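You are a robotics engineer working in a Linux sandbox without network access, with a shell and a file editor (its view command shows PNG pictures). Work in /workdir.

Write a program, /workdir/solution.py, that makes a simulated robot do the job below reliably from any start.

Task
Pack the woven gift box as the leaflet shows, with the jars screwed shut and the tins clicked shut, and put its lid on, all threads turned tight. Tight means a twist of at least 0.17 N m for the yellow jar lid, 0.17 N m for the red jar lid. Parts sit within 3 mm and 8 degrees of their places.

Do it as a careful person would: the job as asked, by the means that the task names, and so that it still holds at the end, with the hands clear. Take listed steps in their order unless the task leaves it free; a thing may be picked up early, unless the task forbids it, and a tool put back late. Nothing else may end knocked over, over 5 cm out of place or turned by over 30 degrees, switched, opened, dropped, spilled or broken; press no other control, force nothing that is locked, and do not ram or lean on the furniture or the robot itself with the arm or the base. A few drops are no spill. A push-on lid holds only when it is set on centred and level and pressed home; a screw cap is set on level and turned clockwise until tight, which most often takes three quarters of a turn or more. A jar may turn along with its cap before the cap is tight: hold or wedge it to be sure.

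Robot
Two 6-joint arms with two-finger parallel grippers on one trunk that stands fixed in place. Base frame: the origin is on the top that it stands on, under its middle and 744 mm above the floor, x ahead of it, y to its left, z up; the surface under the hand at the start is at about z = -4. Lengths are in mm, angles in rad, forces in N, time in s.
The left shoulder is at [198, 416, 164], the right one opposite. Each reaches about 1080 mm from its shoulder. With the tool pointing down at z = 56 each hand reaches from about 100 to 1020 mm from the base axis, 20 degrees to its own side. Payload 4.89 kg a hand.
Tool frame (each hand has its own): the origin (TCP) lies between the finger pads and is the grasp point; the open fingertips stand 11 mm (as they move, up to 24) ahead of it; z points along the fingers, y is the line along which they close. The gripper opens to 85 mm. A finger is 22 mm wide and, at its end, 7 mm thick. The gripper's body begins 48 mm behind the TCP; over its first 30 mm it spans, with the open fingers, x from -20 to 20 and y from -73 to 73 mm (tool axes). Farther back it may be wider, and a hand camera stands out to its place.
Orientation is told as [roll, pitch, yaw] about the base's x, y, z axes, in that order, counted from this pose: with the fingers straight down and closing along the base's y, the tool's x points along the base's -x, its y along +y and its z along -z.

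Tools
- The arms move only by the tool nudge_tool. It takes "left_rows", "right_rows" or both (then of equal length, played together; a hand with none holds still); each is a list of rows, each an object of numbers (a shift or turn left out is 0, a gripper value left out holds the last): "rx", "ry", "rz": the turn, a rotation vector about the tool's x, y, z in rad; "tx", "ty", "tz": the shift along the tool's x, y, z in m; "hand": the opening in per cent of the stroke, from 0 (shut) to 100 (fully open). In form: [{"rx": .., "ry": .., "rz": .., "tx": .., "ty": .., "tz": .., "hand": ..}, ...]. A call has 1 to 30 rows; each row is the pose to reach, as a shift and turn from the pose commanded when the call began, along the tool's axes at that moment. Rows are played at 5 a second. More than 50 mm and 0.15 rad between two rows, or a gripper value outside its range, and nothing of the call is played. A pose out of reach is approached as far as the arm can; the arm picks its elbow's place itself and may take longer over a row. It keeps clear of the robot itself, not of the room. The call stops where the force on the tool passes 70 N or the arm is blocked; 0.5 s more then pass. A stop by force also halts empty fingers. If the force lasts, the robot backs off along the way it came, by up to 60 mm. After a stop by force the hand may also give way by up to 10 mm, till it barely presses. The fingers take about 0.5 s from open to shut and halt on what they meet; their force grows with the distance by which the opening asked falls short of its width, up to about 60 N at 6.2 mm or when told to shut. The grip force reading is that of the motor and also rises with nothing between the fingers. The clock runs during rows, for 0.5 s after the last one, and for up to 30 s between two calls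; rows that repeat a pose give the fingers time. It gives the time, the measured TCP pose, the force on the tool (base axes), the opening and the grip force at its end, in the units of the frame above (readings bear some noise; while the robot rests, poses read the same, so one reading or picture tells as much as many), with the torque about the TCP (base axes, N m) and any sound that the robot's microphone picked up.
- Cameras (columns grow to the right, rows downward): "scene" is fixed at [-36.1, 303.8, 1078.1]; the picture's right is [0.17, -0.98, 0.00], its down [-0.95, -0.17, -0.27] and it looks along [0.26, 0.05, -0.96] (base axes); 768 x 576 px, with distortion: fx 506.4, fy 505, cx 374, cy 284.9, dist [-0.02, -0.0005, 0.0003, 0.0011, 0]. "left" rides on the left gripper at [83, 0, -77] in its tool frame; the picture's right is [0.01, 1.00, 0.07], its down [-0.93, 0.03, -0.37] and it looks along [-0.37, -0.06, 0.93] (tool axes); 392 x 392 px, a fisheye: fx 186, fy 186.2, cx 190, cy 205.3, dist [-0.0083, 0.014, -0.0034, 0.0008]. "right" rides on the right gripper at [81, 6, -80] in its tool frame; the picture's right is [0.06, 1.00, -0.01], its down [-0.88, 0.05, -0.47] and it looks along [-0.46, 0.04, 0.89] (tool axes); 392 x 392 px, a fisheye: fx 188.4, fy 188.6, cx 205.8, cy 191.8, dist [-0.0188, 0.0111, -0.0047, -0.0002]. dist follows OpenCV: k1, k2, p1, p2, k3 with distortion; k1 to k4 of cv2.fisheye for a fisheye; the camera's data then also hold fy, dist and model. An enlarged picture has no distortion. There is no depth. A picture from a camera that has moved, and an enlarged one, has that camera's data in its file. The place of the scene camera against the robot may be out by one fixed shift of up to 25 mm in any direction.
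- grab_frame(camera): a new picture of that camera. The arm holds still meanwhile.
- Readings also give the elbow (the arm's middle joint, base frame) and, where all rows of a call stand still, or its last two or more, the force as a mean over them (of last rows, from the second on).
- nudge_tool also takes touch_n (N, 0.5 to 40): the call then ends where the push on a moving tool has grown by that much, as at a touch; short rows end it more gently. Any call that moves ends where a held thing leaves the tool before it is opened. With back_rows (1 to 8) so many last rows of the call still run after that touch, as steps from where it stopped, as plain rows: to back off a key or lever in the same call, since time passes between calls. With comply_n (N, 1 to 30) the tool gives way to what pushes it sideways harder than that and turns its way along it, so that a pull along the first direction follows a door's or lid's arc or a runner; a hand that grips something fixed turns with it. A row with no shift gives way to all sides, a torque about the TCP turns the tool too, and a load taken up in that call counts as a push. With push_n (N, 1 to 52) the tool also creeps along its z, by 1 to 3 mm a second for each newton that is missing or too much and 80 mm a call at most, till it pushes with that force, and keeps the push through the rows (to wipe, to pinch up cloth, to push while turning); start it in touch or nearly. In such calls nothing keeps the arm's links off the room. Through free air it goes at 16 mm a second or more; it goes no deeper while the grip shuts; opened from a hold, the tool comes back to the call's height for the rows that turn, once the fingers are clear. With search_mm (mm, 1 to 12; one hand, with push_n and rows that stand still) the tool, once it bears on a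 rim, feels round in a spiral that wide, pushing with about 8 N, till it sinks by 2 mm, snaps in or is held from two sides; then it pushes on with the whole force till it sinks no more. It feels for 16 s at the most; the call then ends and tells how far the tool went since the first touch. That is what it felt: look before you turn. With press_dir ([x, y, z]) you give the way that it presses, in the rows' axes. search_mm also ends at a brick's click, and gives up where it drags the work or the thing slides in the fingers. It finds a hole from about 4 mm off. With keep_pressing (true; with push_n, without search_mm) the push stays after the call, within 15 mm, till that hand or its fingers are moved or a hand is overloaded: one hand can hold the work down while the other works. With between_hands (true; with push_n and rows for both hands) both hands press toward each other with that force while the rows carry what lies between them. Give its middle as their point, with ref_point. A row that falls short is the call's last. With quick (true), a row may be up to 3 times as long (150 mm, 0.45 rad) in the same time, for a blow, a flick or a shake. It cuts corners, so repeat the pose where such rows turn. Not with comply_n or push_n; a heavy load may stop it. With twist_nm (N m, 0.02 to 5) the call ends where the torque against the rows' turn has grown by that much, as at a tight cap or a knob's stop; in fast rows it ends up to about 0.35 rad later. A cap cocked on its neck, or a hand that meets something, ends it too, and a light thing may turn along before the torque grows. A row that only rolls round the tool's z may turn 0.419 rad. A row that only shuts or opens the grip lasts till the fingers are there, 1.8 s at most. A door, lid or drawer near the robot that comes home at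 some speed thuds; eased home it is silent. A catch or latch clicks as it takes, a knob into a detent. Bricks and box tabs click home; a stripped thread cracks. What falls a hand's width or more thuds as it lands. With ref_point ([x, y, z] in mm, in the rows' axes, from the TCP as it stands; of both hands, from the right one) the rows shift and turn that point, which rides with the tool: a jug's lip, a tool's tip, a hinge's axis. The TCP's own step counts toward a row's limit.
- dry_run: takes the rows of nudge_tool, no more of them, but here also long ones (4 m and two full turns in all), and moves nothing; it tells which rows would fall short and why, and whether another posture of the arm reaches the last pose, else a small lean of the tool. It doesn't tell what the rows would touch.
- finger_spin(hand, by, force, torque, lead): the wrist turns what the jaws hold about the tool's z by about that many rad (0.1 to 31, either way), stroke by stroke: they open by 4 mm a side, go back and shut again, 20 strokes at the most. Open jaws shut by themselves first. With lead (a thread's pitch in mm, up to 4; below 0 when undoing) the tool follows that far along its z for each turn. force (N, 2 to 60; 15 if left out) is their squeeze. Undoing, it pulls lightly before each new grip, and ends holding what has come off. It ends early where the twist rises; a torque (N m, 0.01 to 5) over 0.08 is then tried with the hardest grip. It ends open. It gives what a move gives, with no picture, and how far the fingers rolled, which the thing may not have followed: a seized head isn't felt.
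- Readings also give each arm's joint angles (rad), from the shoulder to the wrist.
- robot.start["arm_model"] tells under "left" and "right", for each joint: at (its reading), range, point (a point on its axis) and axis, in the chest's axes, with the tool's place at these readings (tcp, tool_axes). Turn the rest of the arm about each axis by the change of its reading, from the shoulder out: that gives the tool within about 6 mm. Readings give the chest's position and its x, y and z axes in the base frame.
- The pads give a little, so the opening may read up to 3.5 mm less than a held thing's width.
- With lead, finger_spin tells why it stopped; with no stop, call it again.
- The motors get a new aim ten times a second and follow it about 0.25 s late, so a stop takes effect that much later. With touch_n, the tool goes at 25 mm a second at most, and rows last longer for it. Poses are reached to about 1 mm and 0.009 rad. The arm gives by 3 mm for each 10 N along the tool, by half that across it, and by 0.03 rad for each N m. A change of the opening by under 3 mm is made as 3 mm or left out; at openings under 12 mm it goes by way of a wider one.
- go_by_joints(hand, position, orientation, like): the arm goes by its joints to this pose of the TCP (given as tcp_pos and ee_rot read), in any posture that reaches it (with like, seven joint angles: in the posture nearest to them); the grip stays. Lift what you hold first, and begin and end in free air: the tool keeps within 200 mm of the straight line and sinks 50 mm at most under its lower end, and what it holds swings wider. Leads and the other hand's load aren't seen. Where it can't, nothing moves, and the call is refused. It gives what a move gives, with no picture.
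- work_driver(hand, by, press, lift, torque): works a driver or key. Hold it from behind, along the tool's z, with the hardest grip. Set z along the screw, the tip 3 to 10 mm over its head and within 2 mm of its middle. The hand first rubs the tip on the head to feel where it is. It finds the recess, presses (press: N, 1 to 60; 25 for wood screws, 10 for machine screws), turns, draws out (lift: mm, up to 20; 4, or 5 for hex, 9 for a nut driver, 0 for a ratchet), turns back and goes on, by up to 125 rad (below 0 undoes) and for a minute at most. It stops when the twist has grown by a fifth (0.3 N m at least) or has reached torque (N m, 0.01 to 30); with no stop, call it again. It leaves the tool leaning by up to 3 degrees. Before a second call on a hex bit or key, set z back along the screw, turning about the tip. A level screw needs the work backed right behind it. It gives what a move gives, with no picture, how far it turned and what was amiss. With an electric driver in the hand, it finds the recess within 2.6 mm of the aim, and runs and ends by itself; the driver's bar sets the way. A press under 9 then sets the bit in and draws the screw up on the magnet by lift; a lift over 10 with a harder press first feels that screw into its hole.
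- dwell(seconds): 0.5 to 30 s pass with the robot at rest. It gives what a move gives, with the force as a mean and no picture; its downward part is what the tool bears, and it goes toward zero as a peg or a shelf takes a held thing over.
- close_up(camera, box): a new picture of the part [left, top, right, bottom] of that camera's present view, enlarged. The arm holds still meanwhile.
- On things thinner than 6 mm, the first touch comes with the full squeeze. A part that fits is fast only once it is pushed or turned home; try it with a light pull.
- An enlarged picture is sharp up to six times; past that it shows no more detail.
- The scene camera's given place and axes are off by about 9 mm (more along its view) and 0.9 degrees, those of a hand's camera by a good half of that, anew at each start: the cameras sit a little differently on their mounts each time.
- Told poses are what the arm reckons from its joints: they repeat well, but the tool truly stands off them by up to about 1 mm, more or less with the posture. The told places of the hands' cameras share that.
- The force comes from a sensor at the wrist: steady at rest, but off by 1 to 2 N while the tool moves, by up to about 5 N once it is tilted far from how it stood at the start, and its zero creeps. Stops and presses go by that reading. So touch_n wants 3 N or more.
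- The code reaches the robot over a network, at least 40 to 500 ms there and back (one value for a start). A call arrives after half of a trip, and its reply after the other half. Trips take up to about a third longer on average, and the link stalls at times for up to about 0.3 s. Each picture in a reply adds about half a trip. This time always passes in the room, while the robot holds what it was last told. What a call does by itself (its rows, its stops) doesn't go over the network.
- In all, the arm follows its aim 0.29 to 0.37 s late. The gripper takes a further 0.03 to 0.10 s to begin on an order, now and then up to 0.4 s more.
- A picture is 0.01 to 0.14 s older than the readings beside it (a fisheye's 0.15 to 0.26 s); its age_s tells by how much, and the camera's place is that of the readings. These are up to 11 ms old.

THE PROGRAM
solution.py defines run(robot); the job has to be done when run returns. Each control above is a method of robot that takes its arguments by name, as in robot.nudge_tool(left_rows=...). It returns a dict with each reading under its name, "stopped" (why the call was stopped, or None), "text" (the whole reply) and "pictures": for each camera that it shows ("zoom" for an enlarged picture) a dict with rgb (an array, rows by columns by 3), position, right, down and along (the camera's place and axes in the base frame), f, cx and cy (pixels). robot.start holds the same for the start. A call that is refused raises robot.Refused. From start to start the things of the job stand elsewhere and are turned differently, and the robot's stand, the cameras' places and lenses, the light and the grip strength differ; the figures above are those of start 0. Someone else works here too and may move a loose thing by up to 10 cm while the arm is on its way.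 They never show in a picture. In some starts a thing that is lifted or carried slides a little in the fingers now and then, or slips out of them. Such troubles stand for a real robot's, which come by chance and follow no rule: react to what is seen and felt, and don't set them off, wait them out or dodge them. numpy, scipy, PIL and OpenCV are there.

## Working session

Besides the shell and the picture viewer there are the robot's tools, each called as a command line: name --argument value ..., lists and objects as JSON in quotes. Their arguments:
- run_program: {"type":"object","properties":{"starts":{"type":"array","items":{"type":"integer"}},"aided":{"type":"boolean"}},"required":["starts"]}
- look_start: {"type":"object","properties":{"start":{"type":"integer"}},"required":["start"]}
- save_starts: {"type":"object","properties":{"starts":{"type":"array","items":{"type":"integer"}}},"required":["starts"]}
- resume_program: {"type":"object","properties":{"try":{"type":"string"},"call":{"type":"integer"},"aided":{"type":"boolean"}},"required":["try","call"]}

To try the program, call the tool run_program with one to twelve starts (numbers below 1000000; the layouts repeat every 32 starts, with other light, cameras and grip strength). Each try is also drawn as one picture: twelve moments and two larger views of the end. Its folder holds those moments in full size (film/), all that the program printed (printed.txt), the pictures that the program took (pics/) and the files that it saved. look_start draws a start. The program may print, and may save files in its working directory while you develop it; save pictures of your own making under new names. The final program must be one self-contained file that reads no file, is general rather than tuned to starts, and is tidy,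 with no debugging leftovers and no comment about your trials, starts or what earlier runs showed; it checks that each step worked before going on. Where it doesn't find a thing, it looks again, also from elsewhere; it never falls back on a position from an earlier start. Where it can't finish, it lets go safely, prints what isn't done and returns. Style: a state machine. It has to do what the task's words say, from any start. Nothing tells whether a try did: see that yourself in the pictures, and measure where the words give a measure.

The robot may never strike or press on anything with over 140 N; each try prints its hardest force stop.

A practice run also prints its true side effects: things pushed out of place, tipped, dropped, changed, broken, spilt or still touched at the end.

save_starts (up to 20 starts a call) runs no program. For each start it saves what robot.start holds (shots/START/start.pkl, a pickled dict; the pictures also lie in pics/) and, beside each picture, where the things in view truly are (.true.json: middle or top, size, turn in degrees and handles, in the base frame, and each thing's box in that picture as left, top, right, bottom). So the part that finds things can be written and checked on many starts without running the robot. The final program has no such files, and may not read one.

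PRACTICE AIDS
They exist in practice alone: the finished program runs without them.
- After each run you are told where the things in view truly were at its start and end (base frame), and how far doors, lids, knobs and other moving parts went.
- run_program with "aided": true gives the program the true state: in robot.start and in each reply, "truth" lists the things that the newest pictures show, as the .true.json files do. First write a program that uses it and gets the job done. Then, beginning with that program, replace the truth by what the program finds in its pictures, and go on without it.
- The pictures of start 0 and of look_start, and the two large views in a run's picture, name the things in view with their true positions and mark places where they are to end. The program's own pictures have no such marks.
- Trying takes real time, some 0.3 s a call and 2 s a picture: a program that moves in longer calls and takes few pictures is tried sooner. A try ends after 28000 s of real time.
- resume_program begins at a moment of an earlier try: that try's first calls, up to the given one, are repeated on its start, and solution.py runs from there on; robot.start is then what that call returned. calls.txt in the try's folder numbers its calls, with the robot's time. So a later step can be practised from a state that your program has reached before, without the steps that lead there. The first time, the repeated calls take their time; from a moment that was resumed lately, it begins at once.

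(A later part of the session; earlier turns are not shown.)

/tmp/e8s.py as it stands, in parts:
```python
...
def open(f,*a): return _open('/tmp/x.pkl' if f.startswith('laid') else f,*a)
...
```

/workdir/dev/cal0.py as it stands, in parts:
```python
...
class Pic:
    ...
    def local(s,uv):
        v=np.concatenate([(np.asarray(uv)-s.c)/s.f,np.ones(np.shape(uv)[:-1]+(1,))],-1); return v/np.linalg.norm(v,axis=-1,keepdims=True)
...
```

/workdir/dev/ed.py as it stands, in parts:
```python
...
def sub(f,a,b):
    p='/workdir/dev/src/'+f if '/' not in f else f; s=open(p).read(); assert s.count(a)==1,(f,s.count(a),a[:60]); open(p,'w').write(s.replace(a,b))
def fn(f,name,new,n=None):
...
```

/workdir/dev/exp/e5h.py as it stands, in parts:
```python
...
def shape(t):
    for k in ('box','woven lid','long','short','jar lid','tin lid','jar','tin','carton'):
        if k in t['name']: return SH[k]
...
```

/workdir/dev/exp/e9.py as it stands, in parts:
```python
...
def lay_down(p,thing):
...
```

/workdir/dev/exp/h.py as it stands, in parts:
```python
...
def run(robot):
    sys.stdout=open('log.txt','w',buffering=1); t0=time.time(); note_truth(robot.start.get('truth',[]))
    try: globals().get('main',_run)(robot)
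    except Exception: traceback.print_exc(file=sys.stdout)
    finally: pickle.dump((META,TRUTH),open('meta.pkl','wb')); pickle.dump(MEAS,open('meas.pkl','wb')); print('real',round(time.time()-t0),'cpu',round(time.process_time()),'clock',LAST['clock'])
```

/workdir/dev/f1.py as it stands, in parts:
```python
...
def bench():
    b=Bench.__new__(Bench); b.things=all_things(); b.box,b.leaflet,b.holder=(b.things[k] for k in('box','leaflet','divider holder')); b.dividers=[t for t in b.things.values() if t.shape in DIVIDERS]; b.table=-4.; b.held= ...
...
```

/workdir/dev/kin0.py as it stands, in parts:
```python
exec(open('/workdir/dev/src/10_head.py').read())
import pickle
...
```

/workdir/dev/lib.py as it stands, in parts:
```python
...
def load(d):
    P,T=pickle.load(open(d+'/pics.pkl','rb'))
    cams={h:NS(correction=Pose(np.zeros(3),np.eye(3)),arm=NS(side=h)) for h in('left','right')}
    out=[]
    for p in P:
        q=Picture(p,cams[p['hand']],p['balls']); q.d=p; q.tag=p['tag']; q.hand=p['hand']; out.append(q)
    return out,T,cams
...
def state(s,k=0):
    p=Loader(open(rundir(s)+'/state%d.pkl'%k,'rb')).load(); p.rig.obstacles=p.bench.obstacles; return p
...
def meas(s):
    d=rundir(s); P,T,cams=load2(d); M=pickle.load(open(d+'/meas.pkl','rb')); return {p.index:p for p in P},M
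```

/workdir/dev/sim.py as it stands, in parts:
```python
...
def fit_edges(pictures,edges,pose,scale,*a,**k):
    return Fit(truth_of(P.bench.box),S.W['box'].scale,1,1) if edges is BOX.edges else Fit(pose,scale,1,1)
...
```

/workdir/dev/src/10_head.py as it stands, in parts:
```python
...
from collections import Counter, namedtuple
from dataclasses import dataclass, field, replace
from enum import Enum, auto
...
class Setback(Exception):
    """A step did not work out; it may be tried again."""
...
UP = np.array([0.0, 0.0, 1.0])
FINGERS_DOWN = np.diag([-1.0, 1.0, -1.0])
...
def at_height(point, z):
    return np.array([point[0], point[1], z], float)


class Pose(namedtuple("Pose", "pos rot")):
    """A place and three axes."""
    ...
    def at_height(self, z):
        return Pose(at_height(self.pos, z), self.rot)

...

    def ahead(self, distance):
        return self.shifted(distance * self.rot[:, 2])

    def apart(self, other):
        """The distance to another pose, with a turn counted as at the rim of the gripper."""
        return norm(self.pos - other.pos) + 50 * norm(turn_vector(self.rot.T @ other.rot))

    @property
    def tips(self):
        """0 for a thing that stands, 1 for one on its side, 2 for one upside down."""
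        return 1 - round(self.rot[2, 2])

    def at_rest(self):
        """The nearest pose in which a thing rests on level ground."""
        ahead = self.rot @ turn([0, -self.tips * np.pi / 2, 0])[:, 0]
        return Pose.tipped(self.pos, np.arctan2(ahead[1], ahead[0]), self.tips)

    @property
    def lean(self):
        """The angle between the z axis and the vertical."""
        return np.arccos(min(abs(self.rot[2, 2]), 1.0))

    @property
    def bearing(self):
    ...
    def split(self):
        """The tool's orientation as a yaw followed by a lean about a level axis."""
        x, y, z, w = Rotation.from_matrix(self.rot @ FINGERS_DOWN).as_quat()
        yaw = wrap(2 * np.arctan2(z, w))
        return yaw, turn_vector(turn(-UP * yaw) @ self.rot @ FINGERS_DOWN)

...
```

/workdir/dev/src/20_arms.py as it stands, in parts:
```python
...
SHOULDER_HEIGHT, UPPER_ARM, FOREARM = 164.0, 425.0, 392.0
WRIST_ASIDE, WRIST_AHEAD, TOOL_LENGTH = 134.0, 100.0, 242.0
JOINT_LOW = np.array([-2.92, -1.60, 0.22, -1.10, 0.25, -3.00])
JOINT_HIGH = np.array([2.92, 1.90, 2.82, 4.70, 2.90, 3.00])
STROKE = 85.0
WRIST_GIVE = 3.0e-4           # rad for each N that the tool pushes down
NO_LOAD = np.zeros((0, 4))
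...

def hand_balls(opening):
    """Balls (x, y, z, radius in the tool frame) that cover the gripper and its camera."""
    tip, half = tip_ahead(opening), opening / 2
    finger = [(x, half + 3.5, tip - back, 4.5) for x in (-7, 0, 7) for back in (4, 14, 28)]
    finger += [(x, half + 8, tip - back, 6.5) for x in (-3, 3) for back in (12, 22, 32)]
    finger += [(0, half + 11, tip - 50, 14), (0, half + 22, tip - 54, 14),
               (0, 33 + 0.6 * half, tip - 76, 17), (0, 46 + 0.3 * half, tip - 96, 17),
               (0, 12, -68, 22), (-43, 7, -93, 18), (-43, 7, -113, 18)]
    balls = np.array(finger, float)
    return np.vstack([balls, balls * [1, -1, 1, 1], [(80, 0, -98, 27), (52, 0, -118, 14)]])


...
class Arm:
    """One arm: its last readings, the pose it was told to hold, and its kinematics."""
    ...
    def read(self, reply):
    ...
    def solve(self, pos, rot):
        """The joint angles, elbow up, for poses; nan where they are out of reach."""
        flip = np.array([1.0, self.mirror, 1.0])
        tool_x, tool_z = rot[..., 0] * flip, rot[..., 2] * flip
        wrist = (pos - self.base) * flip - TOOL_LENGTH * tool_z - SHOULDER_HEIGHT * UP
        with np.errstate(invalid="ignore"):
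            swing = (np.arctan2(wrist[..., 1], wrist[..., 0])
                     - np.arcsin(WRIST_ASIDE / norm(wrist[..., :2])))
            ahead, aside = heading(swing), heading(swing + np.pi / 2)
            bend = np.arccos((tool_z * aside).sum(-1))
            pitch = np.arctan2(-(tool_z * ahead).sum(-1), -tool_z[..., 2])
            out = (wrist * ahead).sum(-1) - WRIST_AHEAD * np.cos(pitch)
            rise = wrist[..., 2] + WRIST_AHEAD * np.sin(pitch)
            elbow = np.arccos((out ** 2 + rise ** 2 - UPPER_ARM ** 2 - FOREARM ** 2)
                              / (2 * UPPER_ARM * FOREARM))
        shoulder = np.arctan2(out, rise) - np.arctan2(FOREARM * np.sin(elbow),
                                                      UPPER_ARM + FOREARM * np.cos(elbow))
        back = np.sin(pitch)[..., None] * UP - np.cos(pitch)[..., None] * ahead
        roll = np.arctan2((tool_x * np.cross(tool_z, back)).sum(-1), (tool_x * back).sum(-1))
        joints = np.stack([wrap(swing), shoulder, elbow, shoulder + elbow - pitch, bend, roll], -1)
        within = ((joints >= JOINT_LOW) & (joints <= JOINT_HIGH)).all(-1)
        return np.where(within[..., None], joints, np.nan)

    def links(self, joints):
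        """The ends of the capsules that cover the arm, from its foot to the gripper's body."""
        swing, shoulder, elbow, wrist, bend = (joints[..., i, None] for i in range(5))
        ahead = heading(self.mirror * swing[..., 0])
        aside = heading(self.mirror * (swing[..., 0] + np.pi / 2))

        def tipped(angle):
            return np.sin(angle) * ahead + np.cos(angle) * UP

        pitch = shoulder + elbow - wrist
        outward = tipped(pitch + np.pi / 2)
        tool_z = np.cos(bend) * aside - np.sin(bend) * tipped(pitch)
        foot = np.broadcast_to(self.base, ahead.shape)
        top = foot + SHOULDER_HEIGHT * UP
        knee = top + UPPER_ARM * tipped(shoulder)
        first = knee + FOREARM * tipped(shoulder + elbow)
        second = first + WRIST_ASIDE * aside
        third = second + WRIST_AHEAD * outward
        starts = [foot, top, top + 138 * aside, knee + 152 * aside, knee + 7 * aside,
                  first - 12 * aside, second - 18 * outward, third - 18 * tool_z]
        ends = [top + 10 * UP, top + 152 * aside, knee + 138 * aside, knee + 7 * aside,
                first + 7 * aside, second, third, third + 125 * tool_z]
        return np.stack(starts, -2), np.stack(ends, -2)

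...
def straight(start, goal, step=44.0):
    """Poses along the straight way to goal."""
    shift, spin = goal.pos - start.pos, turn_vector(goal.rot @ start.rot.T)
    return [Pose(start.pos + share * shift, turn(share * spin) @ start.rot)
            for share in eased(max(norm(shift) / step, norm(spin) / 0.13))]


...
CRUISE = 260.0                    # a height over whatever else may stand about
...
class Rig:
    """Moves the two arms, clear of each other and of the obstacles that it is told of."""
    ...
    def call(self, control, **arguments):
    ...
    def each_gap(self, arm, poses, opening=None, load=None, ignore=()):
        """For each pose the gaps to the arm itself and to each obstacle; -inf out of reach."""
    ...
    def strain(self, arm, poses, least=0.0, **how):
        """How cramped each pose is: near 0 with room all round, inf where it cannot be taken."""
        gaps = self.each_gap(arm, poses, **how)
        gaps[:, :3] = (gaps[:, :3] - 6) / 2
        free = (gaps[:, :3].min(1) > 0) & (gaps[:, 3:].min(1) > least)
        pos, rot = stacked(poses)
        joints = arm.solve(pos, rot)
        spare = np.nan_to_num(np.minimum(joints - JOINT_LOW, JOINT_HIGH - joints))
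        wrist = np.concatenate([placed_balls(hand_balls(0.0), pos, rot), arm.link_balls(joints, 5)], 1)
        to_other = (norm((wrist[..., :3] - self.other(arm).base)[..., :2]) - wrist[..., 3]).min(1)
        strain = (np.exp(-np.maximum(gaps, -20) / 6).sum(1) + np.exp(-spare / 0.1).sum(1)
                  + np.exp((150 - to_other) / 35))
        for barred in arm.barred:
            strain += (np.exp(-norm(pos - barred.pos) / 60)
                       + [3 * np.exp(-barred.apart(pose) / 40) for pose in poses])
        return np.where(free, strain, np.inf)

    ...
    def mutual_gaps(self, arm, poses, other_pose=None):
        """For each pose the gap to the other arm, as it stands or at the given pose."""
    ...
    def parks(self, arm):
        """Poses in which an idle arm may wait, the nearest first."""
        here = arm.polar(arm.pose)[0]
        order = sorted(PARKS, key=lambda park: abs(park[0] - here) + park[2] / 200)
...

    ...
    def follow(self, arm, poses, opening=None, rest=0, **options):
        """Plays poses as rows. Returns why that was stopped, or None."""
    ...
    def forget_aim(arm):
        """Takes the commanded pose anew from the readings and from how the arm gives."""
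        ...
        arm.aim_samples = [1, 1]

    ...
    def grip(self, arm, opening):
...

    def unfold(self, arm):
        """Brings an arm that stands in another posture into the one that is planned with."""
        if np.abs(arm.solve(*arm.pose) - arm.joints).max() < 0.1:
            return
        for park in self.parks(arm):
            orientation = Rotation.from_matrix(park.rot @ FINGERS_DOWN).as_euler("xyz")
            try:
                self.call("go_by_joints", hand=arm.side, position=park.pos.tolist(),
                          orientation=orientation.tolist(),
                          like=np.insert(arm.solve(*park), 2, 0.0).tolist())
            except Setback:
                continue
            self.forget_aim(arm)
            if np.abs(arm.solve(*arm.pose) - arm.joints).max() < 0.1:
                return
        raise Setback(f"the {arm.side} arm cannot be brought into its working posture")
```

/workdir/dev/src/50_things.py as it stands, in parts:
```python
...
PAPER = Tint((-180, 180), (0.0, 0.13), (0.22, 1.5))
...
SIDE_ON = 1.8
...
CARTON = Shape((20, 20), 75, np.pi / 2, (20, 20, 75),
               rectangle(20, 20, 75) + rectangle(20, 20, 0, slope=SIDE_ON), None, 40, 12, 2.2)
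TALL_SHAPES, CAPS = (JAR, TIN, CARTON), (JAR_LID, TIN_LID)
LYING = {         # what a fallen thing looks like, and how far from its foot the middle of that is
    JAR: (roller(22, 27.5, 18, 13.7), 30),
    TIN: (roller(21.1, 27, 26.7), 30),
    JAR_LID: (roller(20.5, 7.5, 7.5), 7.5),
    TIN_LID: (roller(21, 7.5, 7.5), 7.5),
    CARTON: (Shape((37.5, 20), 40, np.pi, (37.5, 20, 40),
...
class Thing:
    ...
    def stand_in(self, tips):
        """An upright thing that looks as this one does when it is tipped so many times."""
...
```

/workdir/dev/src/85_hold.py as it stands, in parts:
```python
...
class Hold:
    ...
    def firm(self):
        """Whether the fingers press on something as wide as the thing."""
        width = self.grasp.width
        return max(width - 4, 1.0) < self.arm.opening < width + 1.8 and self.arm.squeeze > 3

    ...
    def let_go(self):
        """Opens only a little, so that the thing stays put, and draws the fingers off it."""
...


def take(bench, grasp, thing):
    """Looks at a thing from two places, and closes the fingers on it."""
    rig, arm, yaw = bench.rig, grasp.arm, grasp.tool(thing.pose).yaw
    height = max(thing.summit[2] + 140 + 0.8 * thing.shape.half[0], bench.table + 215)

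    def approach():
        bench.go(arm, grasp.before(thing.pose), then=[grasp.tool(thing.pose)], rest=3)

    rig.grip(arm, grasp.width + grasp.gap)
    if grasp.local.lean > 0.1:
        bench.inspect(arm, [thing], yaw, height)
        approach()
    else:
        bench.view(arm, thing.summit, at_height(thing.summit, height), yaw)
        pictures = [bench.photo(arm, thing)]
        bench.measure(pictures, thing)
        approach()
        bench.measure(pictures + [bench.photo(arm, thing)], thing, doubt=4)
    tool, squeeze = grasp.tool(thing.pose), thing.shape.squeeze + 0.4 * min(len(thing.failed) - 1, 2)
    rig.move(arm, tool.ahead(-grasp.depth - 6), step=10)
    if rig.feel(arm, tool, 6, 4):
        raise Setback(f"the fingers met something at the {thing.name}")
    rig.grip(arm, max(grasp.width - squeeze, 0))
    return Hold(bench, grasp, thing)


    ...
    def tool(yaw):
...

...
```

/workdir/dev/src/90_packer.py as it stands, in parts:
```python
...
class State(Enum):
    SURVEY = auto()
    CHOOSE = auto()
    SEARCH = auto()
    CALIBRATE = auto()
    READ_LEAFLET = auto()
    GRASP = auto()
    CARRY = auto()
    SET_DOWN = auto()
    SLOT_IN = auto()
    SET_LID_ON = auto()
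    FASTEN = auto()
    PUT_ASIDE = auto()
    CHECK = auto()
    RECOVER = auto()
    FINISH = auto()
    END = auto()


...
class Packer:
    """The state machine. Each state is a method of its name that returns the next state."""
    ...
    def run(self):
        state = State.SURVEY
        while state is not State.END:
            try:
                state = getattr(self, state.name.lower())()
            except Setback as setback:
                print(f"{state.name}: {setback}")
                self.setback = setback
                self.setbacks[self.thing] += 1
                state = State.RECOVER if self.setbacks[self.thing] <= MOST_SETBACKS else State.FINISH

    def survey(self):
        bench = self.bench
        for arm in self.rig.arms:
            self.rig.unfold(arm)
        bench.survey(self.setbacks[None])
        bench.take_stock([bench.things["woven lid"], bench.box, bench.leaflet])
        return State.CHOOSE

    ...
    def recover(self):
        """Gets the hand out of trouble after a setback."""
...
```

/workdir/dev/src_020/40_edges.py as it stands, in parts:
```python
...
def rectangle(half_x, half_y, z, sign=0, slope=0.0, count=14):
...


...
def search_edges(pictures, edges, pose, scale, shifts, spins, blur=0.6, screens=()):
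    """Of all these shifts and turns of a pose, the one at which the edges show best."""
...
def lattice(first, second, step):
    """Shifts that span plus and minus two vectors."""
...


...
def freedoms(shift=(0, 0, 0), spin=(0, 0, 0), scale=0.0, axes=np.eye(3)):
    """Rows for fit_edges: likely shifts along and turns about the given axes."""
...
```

```bash
cd /workdir && cat > /tmp/v.py <<'EOF'
import sys; sys.path.insert(0,'/workdir/dev')
from lib import *
ims=[]
for s,ks in ((192,None),(52,None),(48,None)):
    P,M=meas(s)
    for k,m in enumerate(M):
        if m['name']=='purple carton' and m['truth'] and m['truth']['tilt']>45 and len(m['pics'])==2:
            t=m['truth']; sc=m['scale']; pics=[P[i] for i in m['pics']]
            th=Thing('c',CARTON,PAPER,pose=Pose(*m['prior']),scale=sc)
            if th.pose.tips!=1: continue
            pose=th.stand_in(1).pose._replace(pos=at_height(t['centre'],t['foot_top_z'][0])); res=[]
            pose=search_edges(pics,LYING[CARTON][0].edges,pose,sc,lattice(3*np.eye(3)[0],3*np.eye(3)[1],.6),np.outer(np.arange(-8,9)/50,UP),.5)
            for w in (18,19,20,21):
              for h in (36,38,40,42):
                f=fit_edges(pics,rectangle(37.5,w,h)+rectangle(37.5,w,0,slope=SIDE_ON),pose,sc,freedoms((2,2,0),(0,0,.03)),(2,1,.6)); res.append((round(f.support,2),2*w,h))
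            print(s,k,t['size'],[tuple(map(float,r)) for r in sorted(res)[::-1][:3]])
            if s==192 and k>89: break
EOF
python3 /tmp/v.py | head -24
```

```text
192 87 [41.0, 41.0, 78.0] [(0.83, 40.0, 40.0), (0.76, 40.0, 38.0), (0.74, 42.0, 38.0)]
192 88 [41.0, 41.0, 78.0] [(0.87, 38.0, 38.0), (0.7, 40.0, 38.0), (0.68, 36.0, 38.0)]
192 89 [41.0, 41.0, 78.0] [(0.88, 38.0, 38.0), (0.78, 40.0, 38.0), (0.62, 42.0, 38.0)]
192 90 [41.0, 41.0, 78.0] [(0.92, 40.0, 40.0), (0.91, 42.0, 40.0), (0.76, 40.0, 38.0)]
52 87 [38.0, 38.0, 72.0] [(0.78, 40.0, 40.0), (0.75, 40.0, 42.0), (0.65, 38.0, 36.0)]
52 88 [38.0, 38.0, 72.0] [(0.92, 40.0, 40.0), (0.81, 40.0, 42.0), (0.72, 36.0, 42.0)]
52 89 [38.0, 38.0, 72.0] [(0.6, 40.0, 40.0), (0.6, 38.0, 40.0), (0.59, 42.0, 40.0)]
52 90 [38.0, 38.0, 72.0] [(0.56, 38.0, 40.0), (0.55, 42.0, 40.0), (0.53, 40.0, 40.0)]
52 91 [38.0, 38.0, 72.0] [(0.68, 36.0, 38.0), (0.58, 36.0, 40.0), (0.54, 38.0, 38.0)]
52 92 [38.0, 38.0, 72.0] [(0.53, 38.0, 42.0), (0.51, 38.0, 40.0), (0.5, 42.0, 42.0)]
52 93 [38.0, 38.0, 72.0] [(0.54, 38.0, 38.0), (0.53, 36.0, 40.0), (0.5, 40.0, 40.0)]
52 94 [38.0, 38.0, 72.0] [(0.57, 36.0, 42.0), (0.5, 38.0, 42.0), (0.5, 38.0, 40.0)]
52 95 [38.0, 38.0, 72.0] [(0.53, 38.0, 40.0), (0.46, 42.0, 40.0), (0.46, 40.0, 40.0)]
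52 96 [38.0, 38.0, 72.0] [(0.63, 40.0, 42.0), (0.63, 38.0, 42.0), (0.6, 38.0, 40.0)]
52 97 [38.0, 38.0, 72.0] [(0.55, 36.0, 38.0), (0.54, 36.0, 40.0), (0.52, 36.0, 36.0)]
52 98 [38.0, 38.0, 72.0] [(0.55, 36.0, 42.0), (0.51, 38.0, 40.0), (0.5, 40.0, 40.0)]
52 99 [38.0, 38.0, 72.0] [(0.63, 36.0, 38.0), (0.6, 38.0, 38.0), (0.54, 36.0, 40.0)]
52 100 [38.0, 38.0, 72.0] [(0.57, 38.0, 38.0), (0.55, 40.0, 38.0), (0.54, 42.0, 38.0)]
48 80 [38.0, 38.0, 70.0] [(0.83, 40.0, 40.0), (0.75, 40.0, 38.0), (0.68, 38.0, 38.0)]
48 81 [38.0, 38.0, 70.0] [(0.99, 40.0, 40.0), (0.76, 42.0, 40.0), (0.73, 38.0, 38.0)]
48 82 [38.0, 38.0, 70.0] [(0.96, 40.0, 40.0), (0.89, 42.0, 40.0), (0.87, 40.0, 38.0)]
48 83 [38.0, 38.0, 70.0] [(0.96, 40.0, 40.0), (0.67, 42.0, 40.0), (0.66, 40.0, 42.0)]
48 84 [38.0, 38.0, 70.0] [(0.99, 40.0, 40.0), (0.73, 42.0, 40.0), (0.66, 42.0, 36.0)]
```

```bash
cd /workdir && cat > /tmp/v.py <<'EOF'
import sys; sys.path.insert(0,'/workdir/dev')
from lib import *
for k in range(3,8):
    p=state(93,k); a=p.rig.arms[0]; o=p.rig.arms[1]
    print(k,a.pose.pos,'yaw %.2f lean %.2f'%(a.pose.yaw,a.pose.lean),'J',a.joints,'model',a.solve(*a.pose),'gaps',p.rig.each_gap(a,[a.pose])[0][:3],p.rig.mutual_gaps(a,[a.pose]),'other',o.pose.pos)
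EOF
python3 /tmp/v.py; python3 - <<'EOF'
import pickle,glob
s=pickle.load(open(glob.glob('/workdir/shots/*/start.pkl')[0],'rb'))
m=s['arm_model']['left']
print([ (j['range']) for j in (m['joints'] if 'joints' in m else m)])
EOF
```

```text
3 [274.6 623.8 259.7] yaw 1.08 lean 0.00 J [-1.23 -0.57  2.19  1.63  1.57 -0.15] model [-1.23 -0.57  2.19  1.63  1.57 -0.16] gaps [134.55 166.32 106.45] [28.99] other [186.3  62.3 168.2]
4 [274.5 624.1 259.7] yaw 1.08 lean 0.00 J [-1.23 -0.57  2.19  1.62  1.57 -0.15] model [-1.23 -0.57  2.19  1.63  1.57 -0.15] gaps [134.73 166.41 106.51] [29.08] other [186.3  62.4 168.2]
5 [ 34.  277.2 264.2] yaw -0.47 lean 0.21 J [ 0.27 -1.45  2.28  1.03  1.53 -0.2 ] model [ 0.78 -1.27  2.33  1.26  1.63  0.31] gaps [199.25  29.96 123.61] [171.] other [186.3  62.5 168.2]
6 [ 34.  277.3 264.2] yaw -0.48 lean 0.21 J [ 0.28 -1.45  2.28  1.03  1.53 -0.19] model [ 0.77 -1.27  2.33  1.25  1.63  0.29] gaps [199.57  29.32 123.77] [171.04] other [186.3  62.4 168.2]
7 [ 34.  277.3 264.2] yaw -0.48 lean 0.21 J [ 0.28 -1.45  2.28  1.03  1.53 -0.19] model [ 0.78 -1.27  2.33  1.26  1.63  0.3 ] gaps [199.41  30.12 123.69] [170.95] other [186.3  62.5 168.2]Traceback (most recent call last):
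  File "<stdin>", line 4, in <module>
TypeError: string indices must be integers, not 'str'
```

```bash
cd /workdir && ls runs/027_start93/film | head -20; cat dev/tile.py | head -5
```

```text
00_0s.png
01_46s.png
02_92s.png
03_150s.png
04_209s.png
05_291s.png
06_407s.png
07_560s.png
08_773s.png
09_908s.png
10_1068s.png
11_1188s.png
import sys, cv2, numpy as np
# usage: tile.py out cols size files...
out=sys.argv[1]; cols=int(sys.argv[2]); w=int(sys.argv[3]); fs=sys.argv[4:]
ims=[]
for f in fs:
```

```bash
cd /workdir
cat > /tmp/e.py <<'EOF'
exec(open('/workdir/dev/ed.py').read())
sub('20_arms.py','''STROKE = 85.0
''','''LEAST_REACH = 80.0            # of the wrist; nearer to its foot the arm may flip over backward
STROKE = 85.0
''')
sub('20_arms.py','''            out = (wrist * ahead).sum(-1) - WRIST_AHEAD * np.cos(pitch)
''','''            reach = (wrist * ahead).sum(-1)
            out = reach - WRIST_AHEAD * np.cos(pitch)
''')
sub('20_arms.py','''(joints <= JOINT_HIGH)).all(-1)
''','''(joints <= JOINT_HIGH)).all(-1) & (reach > LEAST_REACH)
''')
sub('20_arms.py','''    def links(self, joints):''','''    @property
    def in_posture(self):
        """Whether the arm stands as solve has it: elbow up, the wrist ahead and not flipped."""
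        _, shoulder, elbow, wrist, _, _ = self.joints
        reach = (UPPER_ARM * np.sin(shoulder) + FOREARM * np.sin(shoulder + elbow)
                 + WRIST_AHEAD * np.cos(shoulder + elbow - wrist))
        return reach > 0 and (np.abs(self.joints - np.clip(self.joints, JOINT_LOW, JOINT_HIGH)) < 0.15).all()

    def links(self, joints):''')
fn('20_arms.py','unfold','''
    def unfold(self, arm):
        """Brings an arm that stands in another posture into the one that is planned with."""
        for park in self.parks(arm):
            if arm.in_posture:
                return
            self.follow(arm, straight(arm.aim, arm.aim.at_height(max(arm.aim.pos[2], CRUISE))))
            orientation = Rotation.from_matrix(park.rot @ FINGERS_DOWN).as_euler("xyz")
            with suppress(Setback):
                self.call("go_by_joints", hand=arm.side, position=park.pos.tolist(),
                          orientation=orientation.tolist(), like=np.insert(arm.solve(*park), 2, 0.0).tolist())
                self.forget_aim(arm)
        raise Setback(f"the {arm.side} arm cannot be brought into its working posture")
''')
sub('10_head.py','from dataclasses','from contextlib import suppress\nfrom dataclasses')
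sub('90_packer.py','''        for arm in self.rig.arms:
            self.rig.unfold(arm)
        bench.survey''','''        bench.survey''')
sub('90_packer.py','''        bench = self.bench
        if not bench.ground:''','''        bench = self.bench
        for arm in self.rig.arms:
            self.rig.unfold(arm)
        if not bench.ground:''')
sub('90_packer.py','''        state = State.SURVEY
        while''','''        state = State.CHOOSE
        while''')
sub('90_packer.py','''    SURVEY = auto()
    CHOOSE = auto()
''','''    CHOOSE = auto()
    SURVEY = auto()
''')
EOF
python3 /tmp/e.py; cat > /tmp/v.py <<'EOF'
import sys; sys.path.insert(0,'/workdir/dev')
from lib import *
for f in sorted(glob.glob('/workdir/shots/*/start.pkl')):
    s=pickle.load(open(f,'rb'))
    for side in ('left','right'):
        a=Arm(side,s); old=np.abs(a.solve(*a.pose)-a.joints).max()<0.1
        if not(old and a.in_posture): print(f.split('/')[-2],side,old,a.in_posture,a.joints,a.pose.pos)
EOF
python3 /tmp/v.py; grep -n "go_by_joints" dev/sim.py | cut -c1-160; (timeout 560 python3 dev/sim.py '[0,9,10,12,13,17,27,29,31,24]' 0 2>&1 | tail -34 | cut -c1-250)
```

```text
0 left False False [-1.55  1.    0.39  4.53 -1.57  1.6 ] [ 210.  1059.5  223.1]
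37:    def go_by_joints(s,hand,position,orientation,like):
0 OK 1017 cpu 18 {'lean red jar': 1, 'aside red jar': 1, 'refused': 1, 'lean blue tin': 1, 'aside blue tin': 1}  {'GRASP: the fingers met something at the blue tin': 1} 
9 OK 1057 cpu 20 | 10 OK 969 cpu 17 | 12 OK 1190 cpu 28 | 13 OK 1080 cpu 27 | 17 OK 1040 cpu 25 | 27 OK 1090 cpu 28 {'refused': 1, 'lean green lid': 1, 'aside green lid': 1, 'lean blue lid': 1, 'aside blue lid': 1}  {'GRASP: the left arm fell short o
29 OK 976 cpu 20 | 24 OK 967 cpu 19 | 31 OK 1011 cpu 24 | 
```

```bash
cd /workdir && cat > /tmp/e.py <<'EOF'
exec(open('/workdir/dev/ed.py').read())
sub('20_arms.py','''            reach = (wrist * ahead).sum(-1)
            out = reach - WRIST_AHEAD * np.cos(pitch)
''','''            out = (wrist * ahead).sum(-1) - WRIST_AHEAD * np.cos(pitch)
''')
sub('20_arms.py','& (reach > LEAST_REACH)','& (wrist_reach(joints) > LEAST_REACH)')
sub('20_arms.py','''        _, shoulder, elbow, wrist, _, _ = self.joints
        reach = (UPPER_ARM * np.sin(shoulder) + FOREARM * np.sin(shoulder + elbow)
                 + WRIST_AHEAD * np.cos(shoulder + elbow - wrist))
        return reach > 0 and (np.abs(self.joints - np.clip(self.joints, JOINT_LOW, JOINT_HIGH)) < 0.15).all()
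''','''        beyond = self.joints - np.clip(self.joints, JOINT_LOW, JOINT_HIGH)
        return wrist_reach(self.joints) > 0 and np.abs(beyond).max() < 0.15
''')
sub('20_arms.py','''def hand_balls(opening):''','''def wrist_reach(joints):
    """How far the wrist stands ahead of the shoulder."""
    shoulder, elbow, wrist = (joints[..., i] for i in (1, 2, 3))
    return (UPPER_ARM * np.sin(shoulder) + FOREARM * np.sin(shoulder + elbow)
            + WRIST_AHEAD * np.cos(shoulder + elbow - wrist))


def hand_balls(opening):''')
sub('20_arms.py','''                  + np.exp((150 - to_other) / 35))''','''                  + np.exp((150 - to_other) / 35) + np.exp((LEAST_REACH - wrist_reach(joints)) / 15))''')
sub('20_arms.py','''    def unfold(self, arm):''','''    def pinch(self, arm, width):
        """Closes on a frail thing from close by, each time a little further, until it is just held."""
        for squeeze in np.arange(1.2, 5.5, 0.4):
            self.grip(arm, width + 2.5)
            self.grip(arm, width - squeeze)
            if arm.squeeze > 4:
                return

    def unfold(self, arm):''')
sub('85_hold.py','''    tool, squeeze = grasp.tool(thing.pose), thing.shape.squeeze + 0.4 * min(len(thing.failed) - 1, 2)
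''','''    tool = grasp.tool(thing.pose)
''')
sub('85_hold.py','''    rig.grip(arm, max(grasp.width - squeeze, 0))
''','''    if thing.shape is CARTON:
        rig.pinch(arm, grasp.width)
    else:
        rig.grip(arm, max(grasp.width - thing.shape.squeeze, 0))
''')
sub('85_hold.py','self.arm.squeeze > 3','self.arm.squeeze > 2')
sub('50_things.py','None, 40, 12, 2.2)','None, 40, 12)')
EOF
python3 /tmp/e.py
sed -n '1,/^_m2=/p' dev/exp/e9.py | sed '$d' > dev/exp/e10.py; cat >> dev/exp/e10.py <<'EOF'
def main(robot):
    p=Packer(robot); todo=['purple carton']; _g=Packer.grasp; _r=Packer.read_leaflet; _p=Rig.pinch
    def grasp(self):
        t=self.thing
        if t.name in todo: todo.remove(t.name); lay_down(self,t); return State.CHOOSE
        def ladder(rig,arm,w):
            out=[]; z=0
            for sq in (1.2,1.6,2.0,2.4,2.8,3.2,3.8,4.5,5.3,6.2):
                for gap in (2.5,18):
                    rig.grip(arm,w+gap); rig.grip(arm,w-sq); out.append('%.1f%s:%+.1f/%.0f'%(sq,'sf'[gap>5],arm.opening-w,arm.squeeze)); z+=sq>2.1 and arm.squeeze<1
                if z>2: break
            print('LADDER',t.name,t.pose.tips,arm.side,'%.2f'%self.grasp_plan.local.lean,' '.join(out))
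        Rig.pinch=ladder
        try: self.hold=take(self.bench,self.grasp_plan,t)
        finally: Rig.pinch=_p
        self.let_go(); t.packed=True; return State.CHOOSE
    def read_leaflet(self):
        r=_r(self); self.steps=[t for t in self.steps if t.shape is CARTON]; return r
    Packer.grasp=grasp; Packer.read_leaflet=read_leaflet
    p.run()
EOF
timeout 500 python3 dev/sim.py '[0,20]' 0 dev/exp/e10.py 2>&1 | tail -5 | cut -c1-200; grep -h LADDER /tmp/sim/0.txt | cut -c1-100; dev/build.sh dev/exp/h.py dev/exp/e10.py
```

```text
0 OK 336 cpu 4 | 20 OK 351 cpu 4 {'lean purple carton': 2} {'long divider at purple carton in feel<put_down<lay_down<grasp<run<main hand': -10, 'long divider at purple carton in grip<let_go<let_go<lay
LADDER purple carton 1 left 0.79 1.2s:+0.0/30 1.2f:+0.0/30 1.6s:+0.0/30 1.6f:+0.0/30 2.0s:+0.0/30 2.
LADDER white carton 0 left 0.00 1.2s:+0.0/30 1.2f:+0.0/30 1.6s:+0.0/30 1.6f:+0.0/30 2.0s:+0.0/30 2.0
2585 solution.py
```

run_program --starts '[192,66,57,30,90,51]' --aided true

```text
start 192: the program ran to its end; ended at 398 s after 219 calls; force stops 0; side effects: none; picture: runs/028_start192/film.png
truly, at the start (base frame, mm): woven gift box middle [352.0, 468.0, 22.0], turned -94.0 degrees; woven lid middle [409.0, 223.0, 40.0], turned -113.0 degrees; long divider middle [532.0, 500.0, 23.0], turned 97.0 degrees; short divider middle [446.0, 476.0, 18.0], turned 94.0 degrees; short divider middle [497.0, 496.0, 23.0], turned 97.0 degrees; yellow turmeric jar middle [551.0, 818.0, 33.0], turned -80.0 degrees; red ginger jar middle [205.0, 407.0, 33.0], turned -174.0 degrees; green fingerroot tin middle [157.0, 753.0, 33.0], turned 148.0 degrees; blue galangal tin middle [149.0, 588.0, 33.0], turned 19.0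 degrees; purple tea carton middle [100.0, 210.0, 35.0], turned 96.0 degrees; white tea carton middle [238.0, 136.0, 35.0], turned 104.0 degrees; red jar lid middle [233.0, 615.0, 4.0], turned 148.0 degrees; green tin lid middle [474.0, 683.0, 4.0], turned -93.0 degrees; blue tin lid middle [400.0, 703.0, 4.0], turned 153.0 degrees; rhizome middle [226.0, 1008.0, 8.0], turned 79.0 degrees; rhizome middle [181.0, 1105.0, 7.0], turned -116.0 degrees
truly, at the end (base frame, mm): woven gift box middle [352.0, 468.0, 22.0], turned -94.0 degrees; woven lid middle [409.0, 223.0, 40.0], turned -113.0 degrees; long divider middle [532.0, 500.0, 23.0], turned 97.0 degrees; short divider middle [446.0, 476.0, 18.0], turned 94.0 degrees; short divider middle [497.0, 496.0, 23.0], turned 97.0 degrees; yellow turmeric jar middle [551.0, 818.0, 33.0], turned -80.0 degrees; red ginger jar middle [205.0, 407.0, 33.0], turned -174.0 degrees; green fingerroot tin middle [157.0, 753.0, 33.0], turned 148.0 degrees; blue galangal tin middle [149.0, 588.0, 33.0], turned 19.0 degrees; purple tea carton middle [162.0, 249.0, 35.0], turned 98.0 degrees; white tea carton middle [237.0, 138.0, 35.0], turned 104.0 degrees; yellow jar lid middle [434.0, 870.0, 4.0], turned -114.0 degrees; red jar lid middle [233.0, 615.0, 4.0], turned 148.0 degrees; green tin lid middle [474.0, 683.0, 4.0], turned -93.0 degrees; blue tin lid middle [400.0, 703.0, 4.0], turned 153.0 degrees; leaflet middle [669.0, 488.0, 134.0], turned -94.0 degrees

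start 66: the program ran to its end; ended at 416 s after 208 calls; force stops 0; side effects: none; picture: runs/028_start66/film.png
truly, at the start (base frame, mm): woven gift box middle [327.0, -1.0, 14.0], turned -100.0 degrees; woven lid middle [383.0, -301.0, 30.0], turned 64.0 degrees; long divider middle [484.0, -45.0, 15.0], turned 90.0 degrees; short divider middle [420.0, -45.0, 15.0], turned 90.0 degrees; short divider middle [452.0, -45.0, 15.0], turned 90.0 degrees; yellow turmeric jar middle [62.0, 86.0, 24.0], turned 78.0 degrees; red ginger jar middle [205.0, -121.0, 24.0], turned 45.0 degrees; green fingerroot tin middle [149.0, -29.0, 24.0], turned 5.0 degrees; blue galangal tin middle [242.0, -233.0, 24.0], turned 179.0 degrees; purple tea carton middle [234.0, 141.0, 26.0], turned 74.0 degrees; white tea carton middle [203.0, 280.0, 26.0], turned 83.0 degrees; yellow jar lid middle [363.0, 193.0, -2.0], turned -113.0 degrees; red jar lid middle [292.0, 148.0, -2.0], turned -177.0 degrees; green tin lid middle [291.0, 232.0, -2.0], turned 158.0 degrees; blue tin lid middle [403.0, 388.0, -2.0], turned -83.0 degrees; leaflet middle [615.0, -26.0, 114.0], turned -96.0 degrees
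truly, at the end (base frame, mm): woven gift box middle [327.0, -1.0, 14.0], turned -100.0 degrees; woven lid middle [383.0, -301.0, 30.0], turned 64.0 degrees; long divider middle [484.0, -45.0, 15.0], turned 90.0 degrees; short divider middle [420.0, -45.0, 15.0], turned 90.0 degrees; short divider middle [452.0, -45.0, 15.0], turned 90.0 degrees; yellow turmeric jar middle [62.0, 86.0, 24.0], turned 78.0 degrees; red ginger jar middle [205.0, -121.0, 24.0], turned 45.0 degrees; green fingerroot tin middle [149.0, -29.0, 24.0], turned 5.0 degrees; blue galangal tin middle [242.0, -233.0, 24.0], turned 179.0 degrees; purple tea carton middle [226.0, 128.0, 9.0], turned 175.0 degrees; white tea carton middle [201.0, 281.0, 26.0], turned 83.0 degrees; yellow jar lid middle [363.0, 193.0, -2.0], turned -113.0 degrees; red jar lid middle [292.0, 148.0, -2.0], turned -177.0 degrees; green tin lid middle [291.0, 232.0, -2.0], turned 158.0 degrees; blue tin lid middle [403.0, 388.0, -2.0], turned -83.0 degrees; brass collar middle [355.0, -434.0, 0.0], turned -65.0 degrees
truly, parts that move: yellow key slides from 0 (shut) to 2 (open) mm: -0 at the start, -0 to -0 on the way, -0 at the end

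start 57: the program ran to its end; ended at 412 s after 220 calls; force stops 0; side effects: none; picture: runs/028_start57/film.png
truly, at the start (base frame, mm): woven gift box middle [215.0, 17.0, 24.0], turned 128.0 degrees; woven lid middle [458.0, -206.0, 41.0], turned -90.0 degrees; long divider middle [483.0, 103.0, 25.0], turned -83.0 degrees; short divider middle [417.0, 94.0, 25.0], turned 97.0 degrees; short divider middle [450.0, 98.0, 25.0], turned 97.0 degrees; yellow turmeric jar middle [319.0, 221.0, 35.0], turned 32.0 degrees; red ginger jar middle [100.0, -119.0, 35.0], turned 92.0 degrees; green fingerroot tin middle [241.0, -141.0, 35.0], turned -74.0 degrees; blue galangal tin middle [349.0, 286.0, 35.0], turned 7.0 degrees; purple tea carton middle [75.0, 229.0, 36.0], turned 70.0 degrees; white tea carton middle [450.0, 249.0, 36.0], turned -152.0 degrees; yellow jar lid middle [308.0, 437.0, 6.0], turned 10.0 degrees; red jar lid middle [145.0, 223.0, 6.0], turned 4.0 degrees; green tin lid middle [504.0, 416.0, 6.0], turned 109.0 degrees; blue tin lid middle [198.0, 344.0, 6.0], turned -35.0 degrees; slotted holder middle [450.0, 98.0, 8.0], turned -83.0 degrees
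truly, at the end (base frame, mm): woven gift box middle [215.0, 17.0, 24.0], turned 128.0 degrees; woven lid middle [458.0, -206.0, 41.0], turned -90.0 degrees; long divider middle [483.0, 103.0, 25.0], turned -83.0 degrees; short divider middle [417.0, 94.0, 25.0], turned 97.0 degrees; short divider middle [450.0, 98.0, 25.0], turned 97.0 degrees; yellow turmeric jar middle [319.0, 221.0, 35.0], turned 32.0 degrees; red ginger jar middle [100.0, -119.0, 35.0], turned 92.0 degrees; green fingerroot tin middle [241.0, -141.0, 35.0], turned -74.0 degrees; blue galangal tin middle [349.0, 286.0, 35.0], turned 7.0 degrees; purple tea carton middle [55.0, 211.0, 19.0], turned -61.0 degrees; white tea carton middle [451.0, 249.0, 36.0], turned -152.0 degrees; yellow jar lid middle [308.0, 437.0, 6.0], turned 10.0 degrees; red jar lid middle [145.0, 223.0, 6.0], turned 4.0 degrees; green tin lid middle [504.0, 416.0, 6.0], turned 109.0 degrees; blue tin lid middle [198.0, 344.0, 6.0], turned -35.0 degrees; hopper middle [550.0, -448.0, 21.0], turned -104.0 degrees
truly, parts that move: yellow key slides from 0 (shut) to 2 (open) mm: -0 at the start, -0 to -0 on the way, -0 at the end

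start 30: the program ran to its end; ended at 486 s after 209 calls; force stops 0; side effects: none; picture: runs/028_start30/film.png
truly, at the start (base frame, mm): woven gift box middle [313.0, 83.0, 21.0], turned -85.0 degrees; woven lid middle [459.0, -139.0, 39.0], turned -88.0 degrees; long divider middle [502.0, 82.0, 22.0], turned 100.0 degrees; short divider middle [431.0, 69.0, 22.0], turned 100.0 degrees; short divider middle [466.0, 76.0, 22.0], turned 100.0 degrees; yellow turmeric jar middle [254.0, 319.0, 33.0], turned -79.0 degrees; red ginger jar middle [415.0, 260.0, 33.0], turned -99.0 degrees; green fingerroot tin middle [470.0, 365.0, 33.0], turned 100.0 degrees; blue galangal tin middle [263.0, -77.0, 33.0], turned 166.0 degrees; white tea carton middle [417.0, -295.0, 34.0], turned 120.0 degrees; purple tea carton middle [195.0, 20.0, 34.0], turned -89.0 degrees; yellow jar lid middle [147.0, 177.0, 2.0], turned -95.0 degrees; red jar lid middle [256.0, 234.0, 2.0], turned 62.0 degrees; green tin lid middle [238.0, 393.0, 2.0], turned -11.0 degrees; blue tin lid middle [352.0, 356.0, 2.0], turned 120.0 degrees; leaflet middle [636.0, 100.0, 132.0], turned -84.0 degrees
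truly, at the end (base frame, mm): woven gift box middle [313.0, 83.0, 21.0], turned -85.0 degrees; woven lid middle [459.0, -139.0, 39.0], turned -88.0 degrees; long divider middle [502.0, 82.0, 22.0], turned 100.0 degrees; short divider middle [431.0, 69.0, 22.0], turned 100.0 degrees; short divider middle [466.0, 76.0, 22.0], turned 100.0 degrees; yellow turmeric jar middle [254.0, 319.0, 33.0], turned -79.0 degrees; red ginger jar middle [415.0, 260.0, 33.0], turned -99.0 degrees; green fingerroot tin middle [470.0, 365.0, 33.0], turned 100.0 degrees; blue galangal tin middle [263.0, -77.0, 33.0], turned 166.0 degrees; white tea carton middle [417.0, -294.0, 34.0], turned 120.0 degrees; purple tea carton middle [202.0, -18.0, 16.0], turned -145.0 degrees; yellow jar lid middle [147.0, 177.0, 2.0], turned -95.0 degrees; red jar lid middle [256.0, 234.0, 2.0], turned 62.0 degrees; green tin lid middle [238.0, 393.0, 2.0], turned -11.0 degrees; blue tin lid middle [352.0, 356.0, 2.0], turned 120.0 degrees; brass collar middle [469.0, -422.0, 4.0], turned -84.0 degrees
truly, parts that move: yellow key slides from 0 (shut) to 2 (open) mm: -0 at the start, -0 to -0 on the way, -0 at the end

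start 90: the program ran to its end; ended at 394 s after 213 calls; force stops 0; side effects: none; picture: runs/028_start90/film.png
truly, at the start (base frame, mm): woven gift box middle [361.0, 114.0, 16.0], turned 84.0 degrees; woven lid middle [409.0, -214.0, 33.0], turned -76.0 degrees; long divider middle [539.0, 68.0, 12.0], turned 90.0 degrees; short divider middle [456.0, 80.0, 17.0], turned 88.0 degrees; short divider middle [489.0, 79.0, 17.0], turned 88.0 degrees; yellow turmeric jar middle [300.0, -288.0, 27.0], turned -40.0 degrees; red ginger jar middle [292.0, -13.0, 27.0], turned -41.0 degrees; green fingerroot tin middle [351.0, 268.0, 27.0], turned -24.0 degrees; blue galangal tin middle [293.0, 269.0, 27.0], turned 99.0 degrees; purple tea carton middle [344.0, 344.0, 28.0], turned -50.0 degrees; white tea carton middle [449.0, 299.0, 28.0], turned 29.0 degrees; yellow jar lid middle [233.0, 172.0, -1.0], turned -3.0 degrees; red jar lid middle [404.0, 417.0, -1.0], turned 161.0 degrees; green tin lid middle [291.0, 374.0, -1.0], turned -139.0 degrees; blue tin lid middle [188.0, 374.0, -1.0], turned 142.0 degrees; leaflet middle [648.0, 75.0, 129.0], turned -92.0 degrees
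truly, at the end (base frame, mm): woven gift box middle [361.0, 114.0, 16.0], turned 84.0 degrees; woven lid middle [409.0, -214.0, 33.0], turned -76.0 degrees; long divider middle [539.0, 68.0, 12.0], turned 90.0 degrees; short divider middle [456.0, 80.0, 17.0], turned 88.0 degrees; short divider middle [489.0, 79.0, 17.0], turned 88.0 degrees; yellow turmeric jar middle [300.0, -288.0, 27.0], turned -40.0 degrees; red ginger jar middle [292.0, -13.0, 27.0], turned -41.0 degrees; green fingerroot tin middle [421.0, 241.0, 27.0], turned -24.0 degrees; blue galangal tin middle [293.0, 269.0, 27.0], turned 99.0 degrees; purple tea carton middle [387.0, 336.0, 11.0], turned 156.0 degrees; white tea carton middle [449.0, 299.0, 28.0], turned 28.0 degrees; yellow jar lid middle [233.0, 172.0, -1.0], turned -3.0 degrees; red jar lid middle [404.0, 417.0, -1.0], turned 161.0 degrees; green tin lid middle [291.0, 374.0, -1.0], turned -139.0 degrees; blue tin lid middle [188.0, 374.0, -1.0], turned 142.0 degrees; hopper middle [479.0, -493.0, 13.0], turned -93.0 degrees

start 51: the program ran to its end; ended at 413 s after 194 calls; force stops 0; side effects: gift tamarind broken; picture: runs/028_start51/film.png
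truly, at the start (base frame, mm): woven gift box middle [212.0, -38.0, 22.0], turned 84.0 degrees; woven lid middle [432.0, -258.0, 39.0], turned 70.0 degrees; long divider middle [407.0, -24.0, 23.0], turned 119.0 degrees; short divider middle [347.0, -57.0, 23.0], turned 119.0 degrees; short divider middle [377.0, -40.0, 23.0], turned 119.0 degrees; yellow turmeric jar middle [460.0, 220.0, 33.0], turned -136.0 degrees; red ginger jar middle [346.0, 222.0, 33.0], turned 78.0 degrees; green fingerroot tin middle [303.0, 448.0, 33.0], turned -167.0 degrees; blue galangal tin middle [360.0, 133.0, 33.0], turned 74.0 degrees; purple tea carton middle [469.0, -26.0, 34.0], turned -130.0 degrees; white tea carton middle [148.0, -179.0, 34.0], turned -158.0 degrees; yellow jar lid middle [354.0, 359.0, 4.0], turned -53.0 degrees; red jar lid middle [243.0, 336.0, 4.0], turned 151.0 degrees; green tin lid middle [463.0, 324.0, 4.0], turned -84.0 degrees; blue tin lid middle [530.0, 357.0, 4.0], turned 17.0 degrees; leaflet middle [645.0, 33.0, 120.0], turned -94.0 degrees
truly, at the end (base frame, mm): woven gift box middle [212.0, -38.0, 22.0], turned 84.0 degrees; woven lid middle [432.0, -258.0, 39.0], turned 70.0 degrees; long divider middle [407.0, -24.0, 23.0], turned 119.0 degrees; short divider middle [347.0, -57.0, 23.0], turned 119.0 degrees; short divider middle [377.0, -40.0, 23.0], turned 119.0 degrees; yellow turmeric jar middle [460.0, 220.0, 33.0], turned -136.0 degrees; red ginger jar middle [346.0, 222.0, 33.0], turned 78.0 degrees; green fingerroot tin middle [303.0, 448.0, 33.0], turned -167.0 degrees; blue galangal tin middle [360.0, 133.0, 33.0], turned 74.0 degrees; purple tea carton middle [490.0, -45.0, 17.0], turned -178.0 degrees; white tea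 carton middle [148.0, -179.0, 34.0], turned -158.0 degrees; yellow jar lid middle [354.0, 359.0, 4.0], turned -53.0 degrees; red jar lid middle [243.0, 336.0, 4.0], turned 151.0 degrees; green tin lid middle [463.0, 324.0, 4.0], turned -84.0 degrees; blue tin lid middle [530.0, 357.0, 4.0], turned 17.0 degrees; rhizome middle [340.0, 627.0, 8.0], turned 117.0 degrees
```

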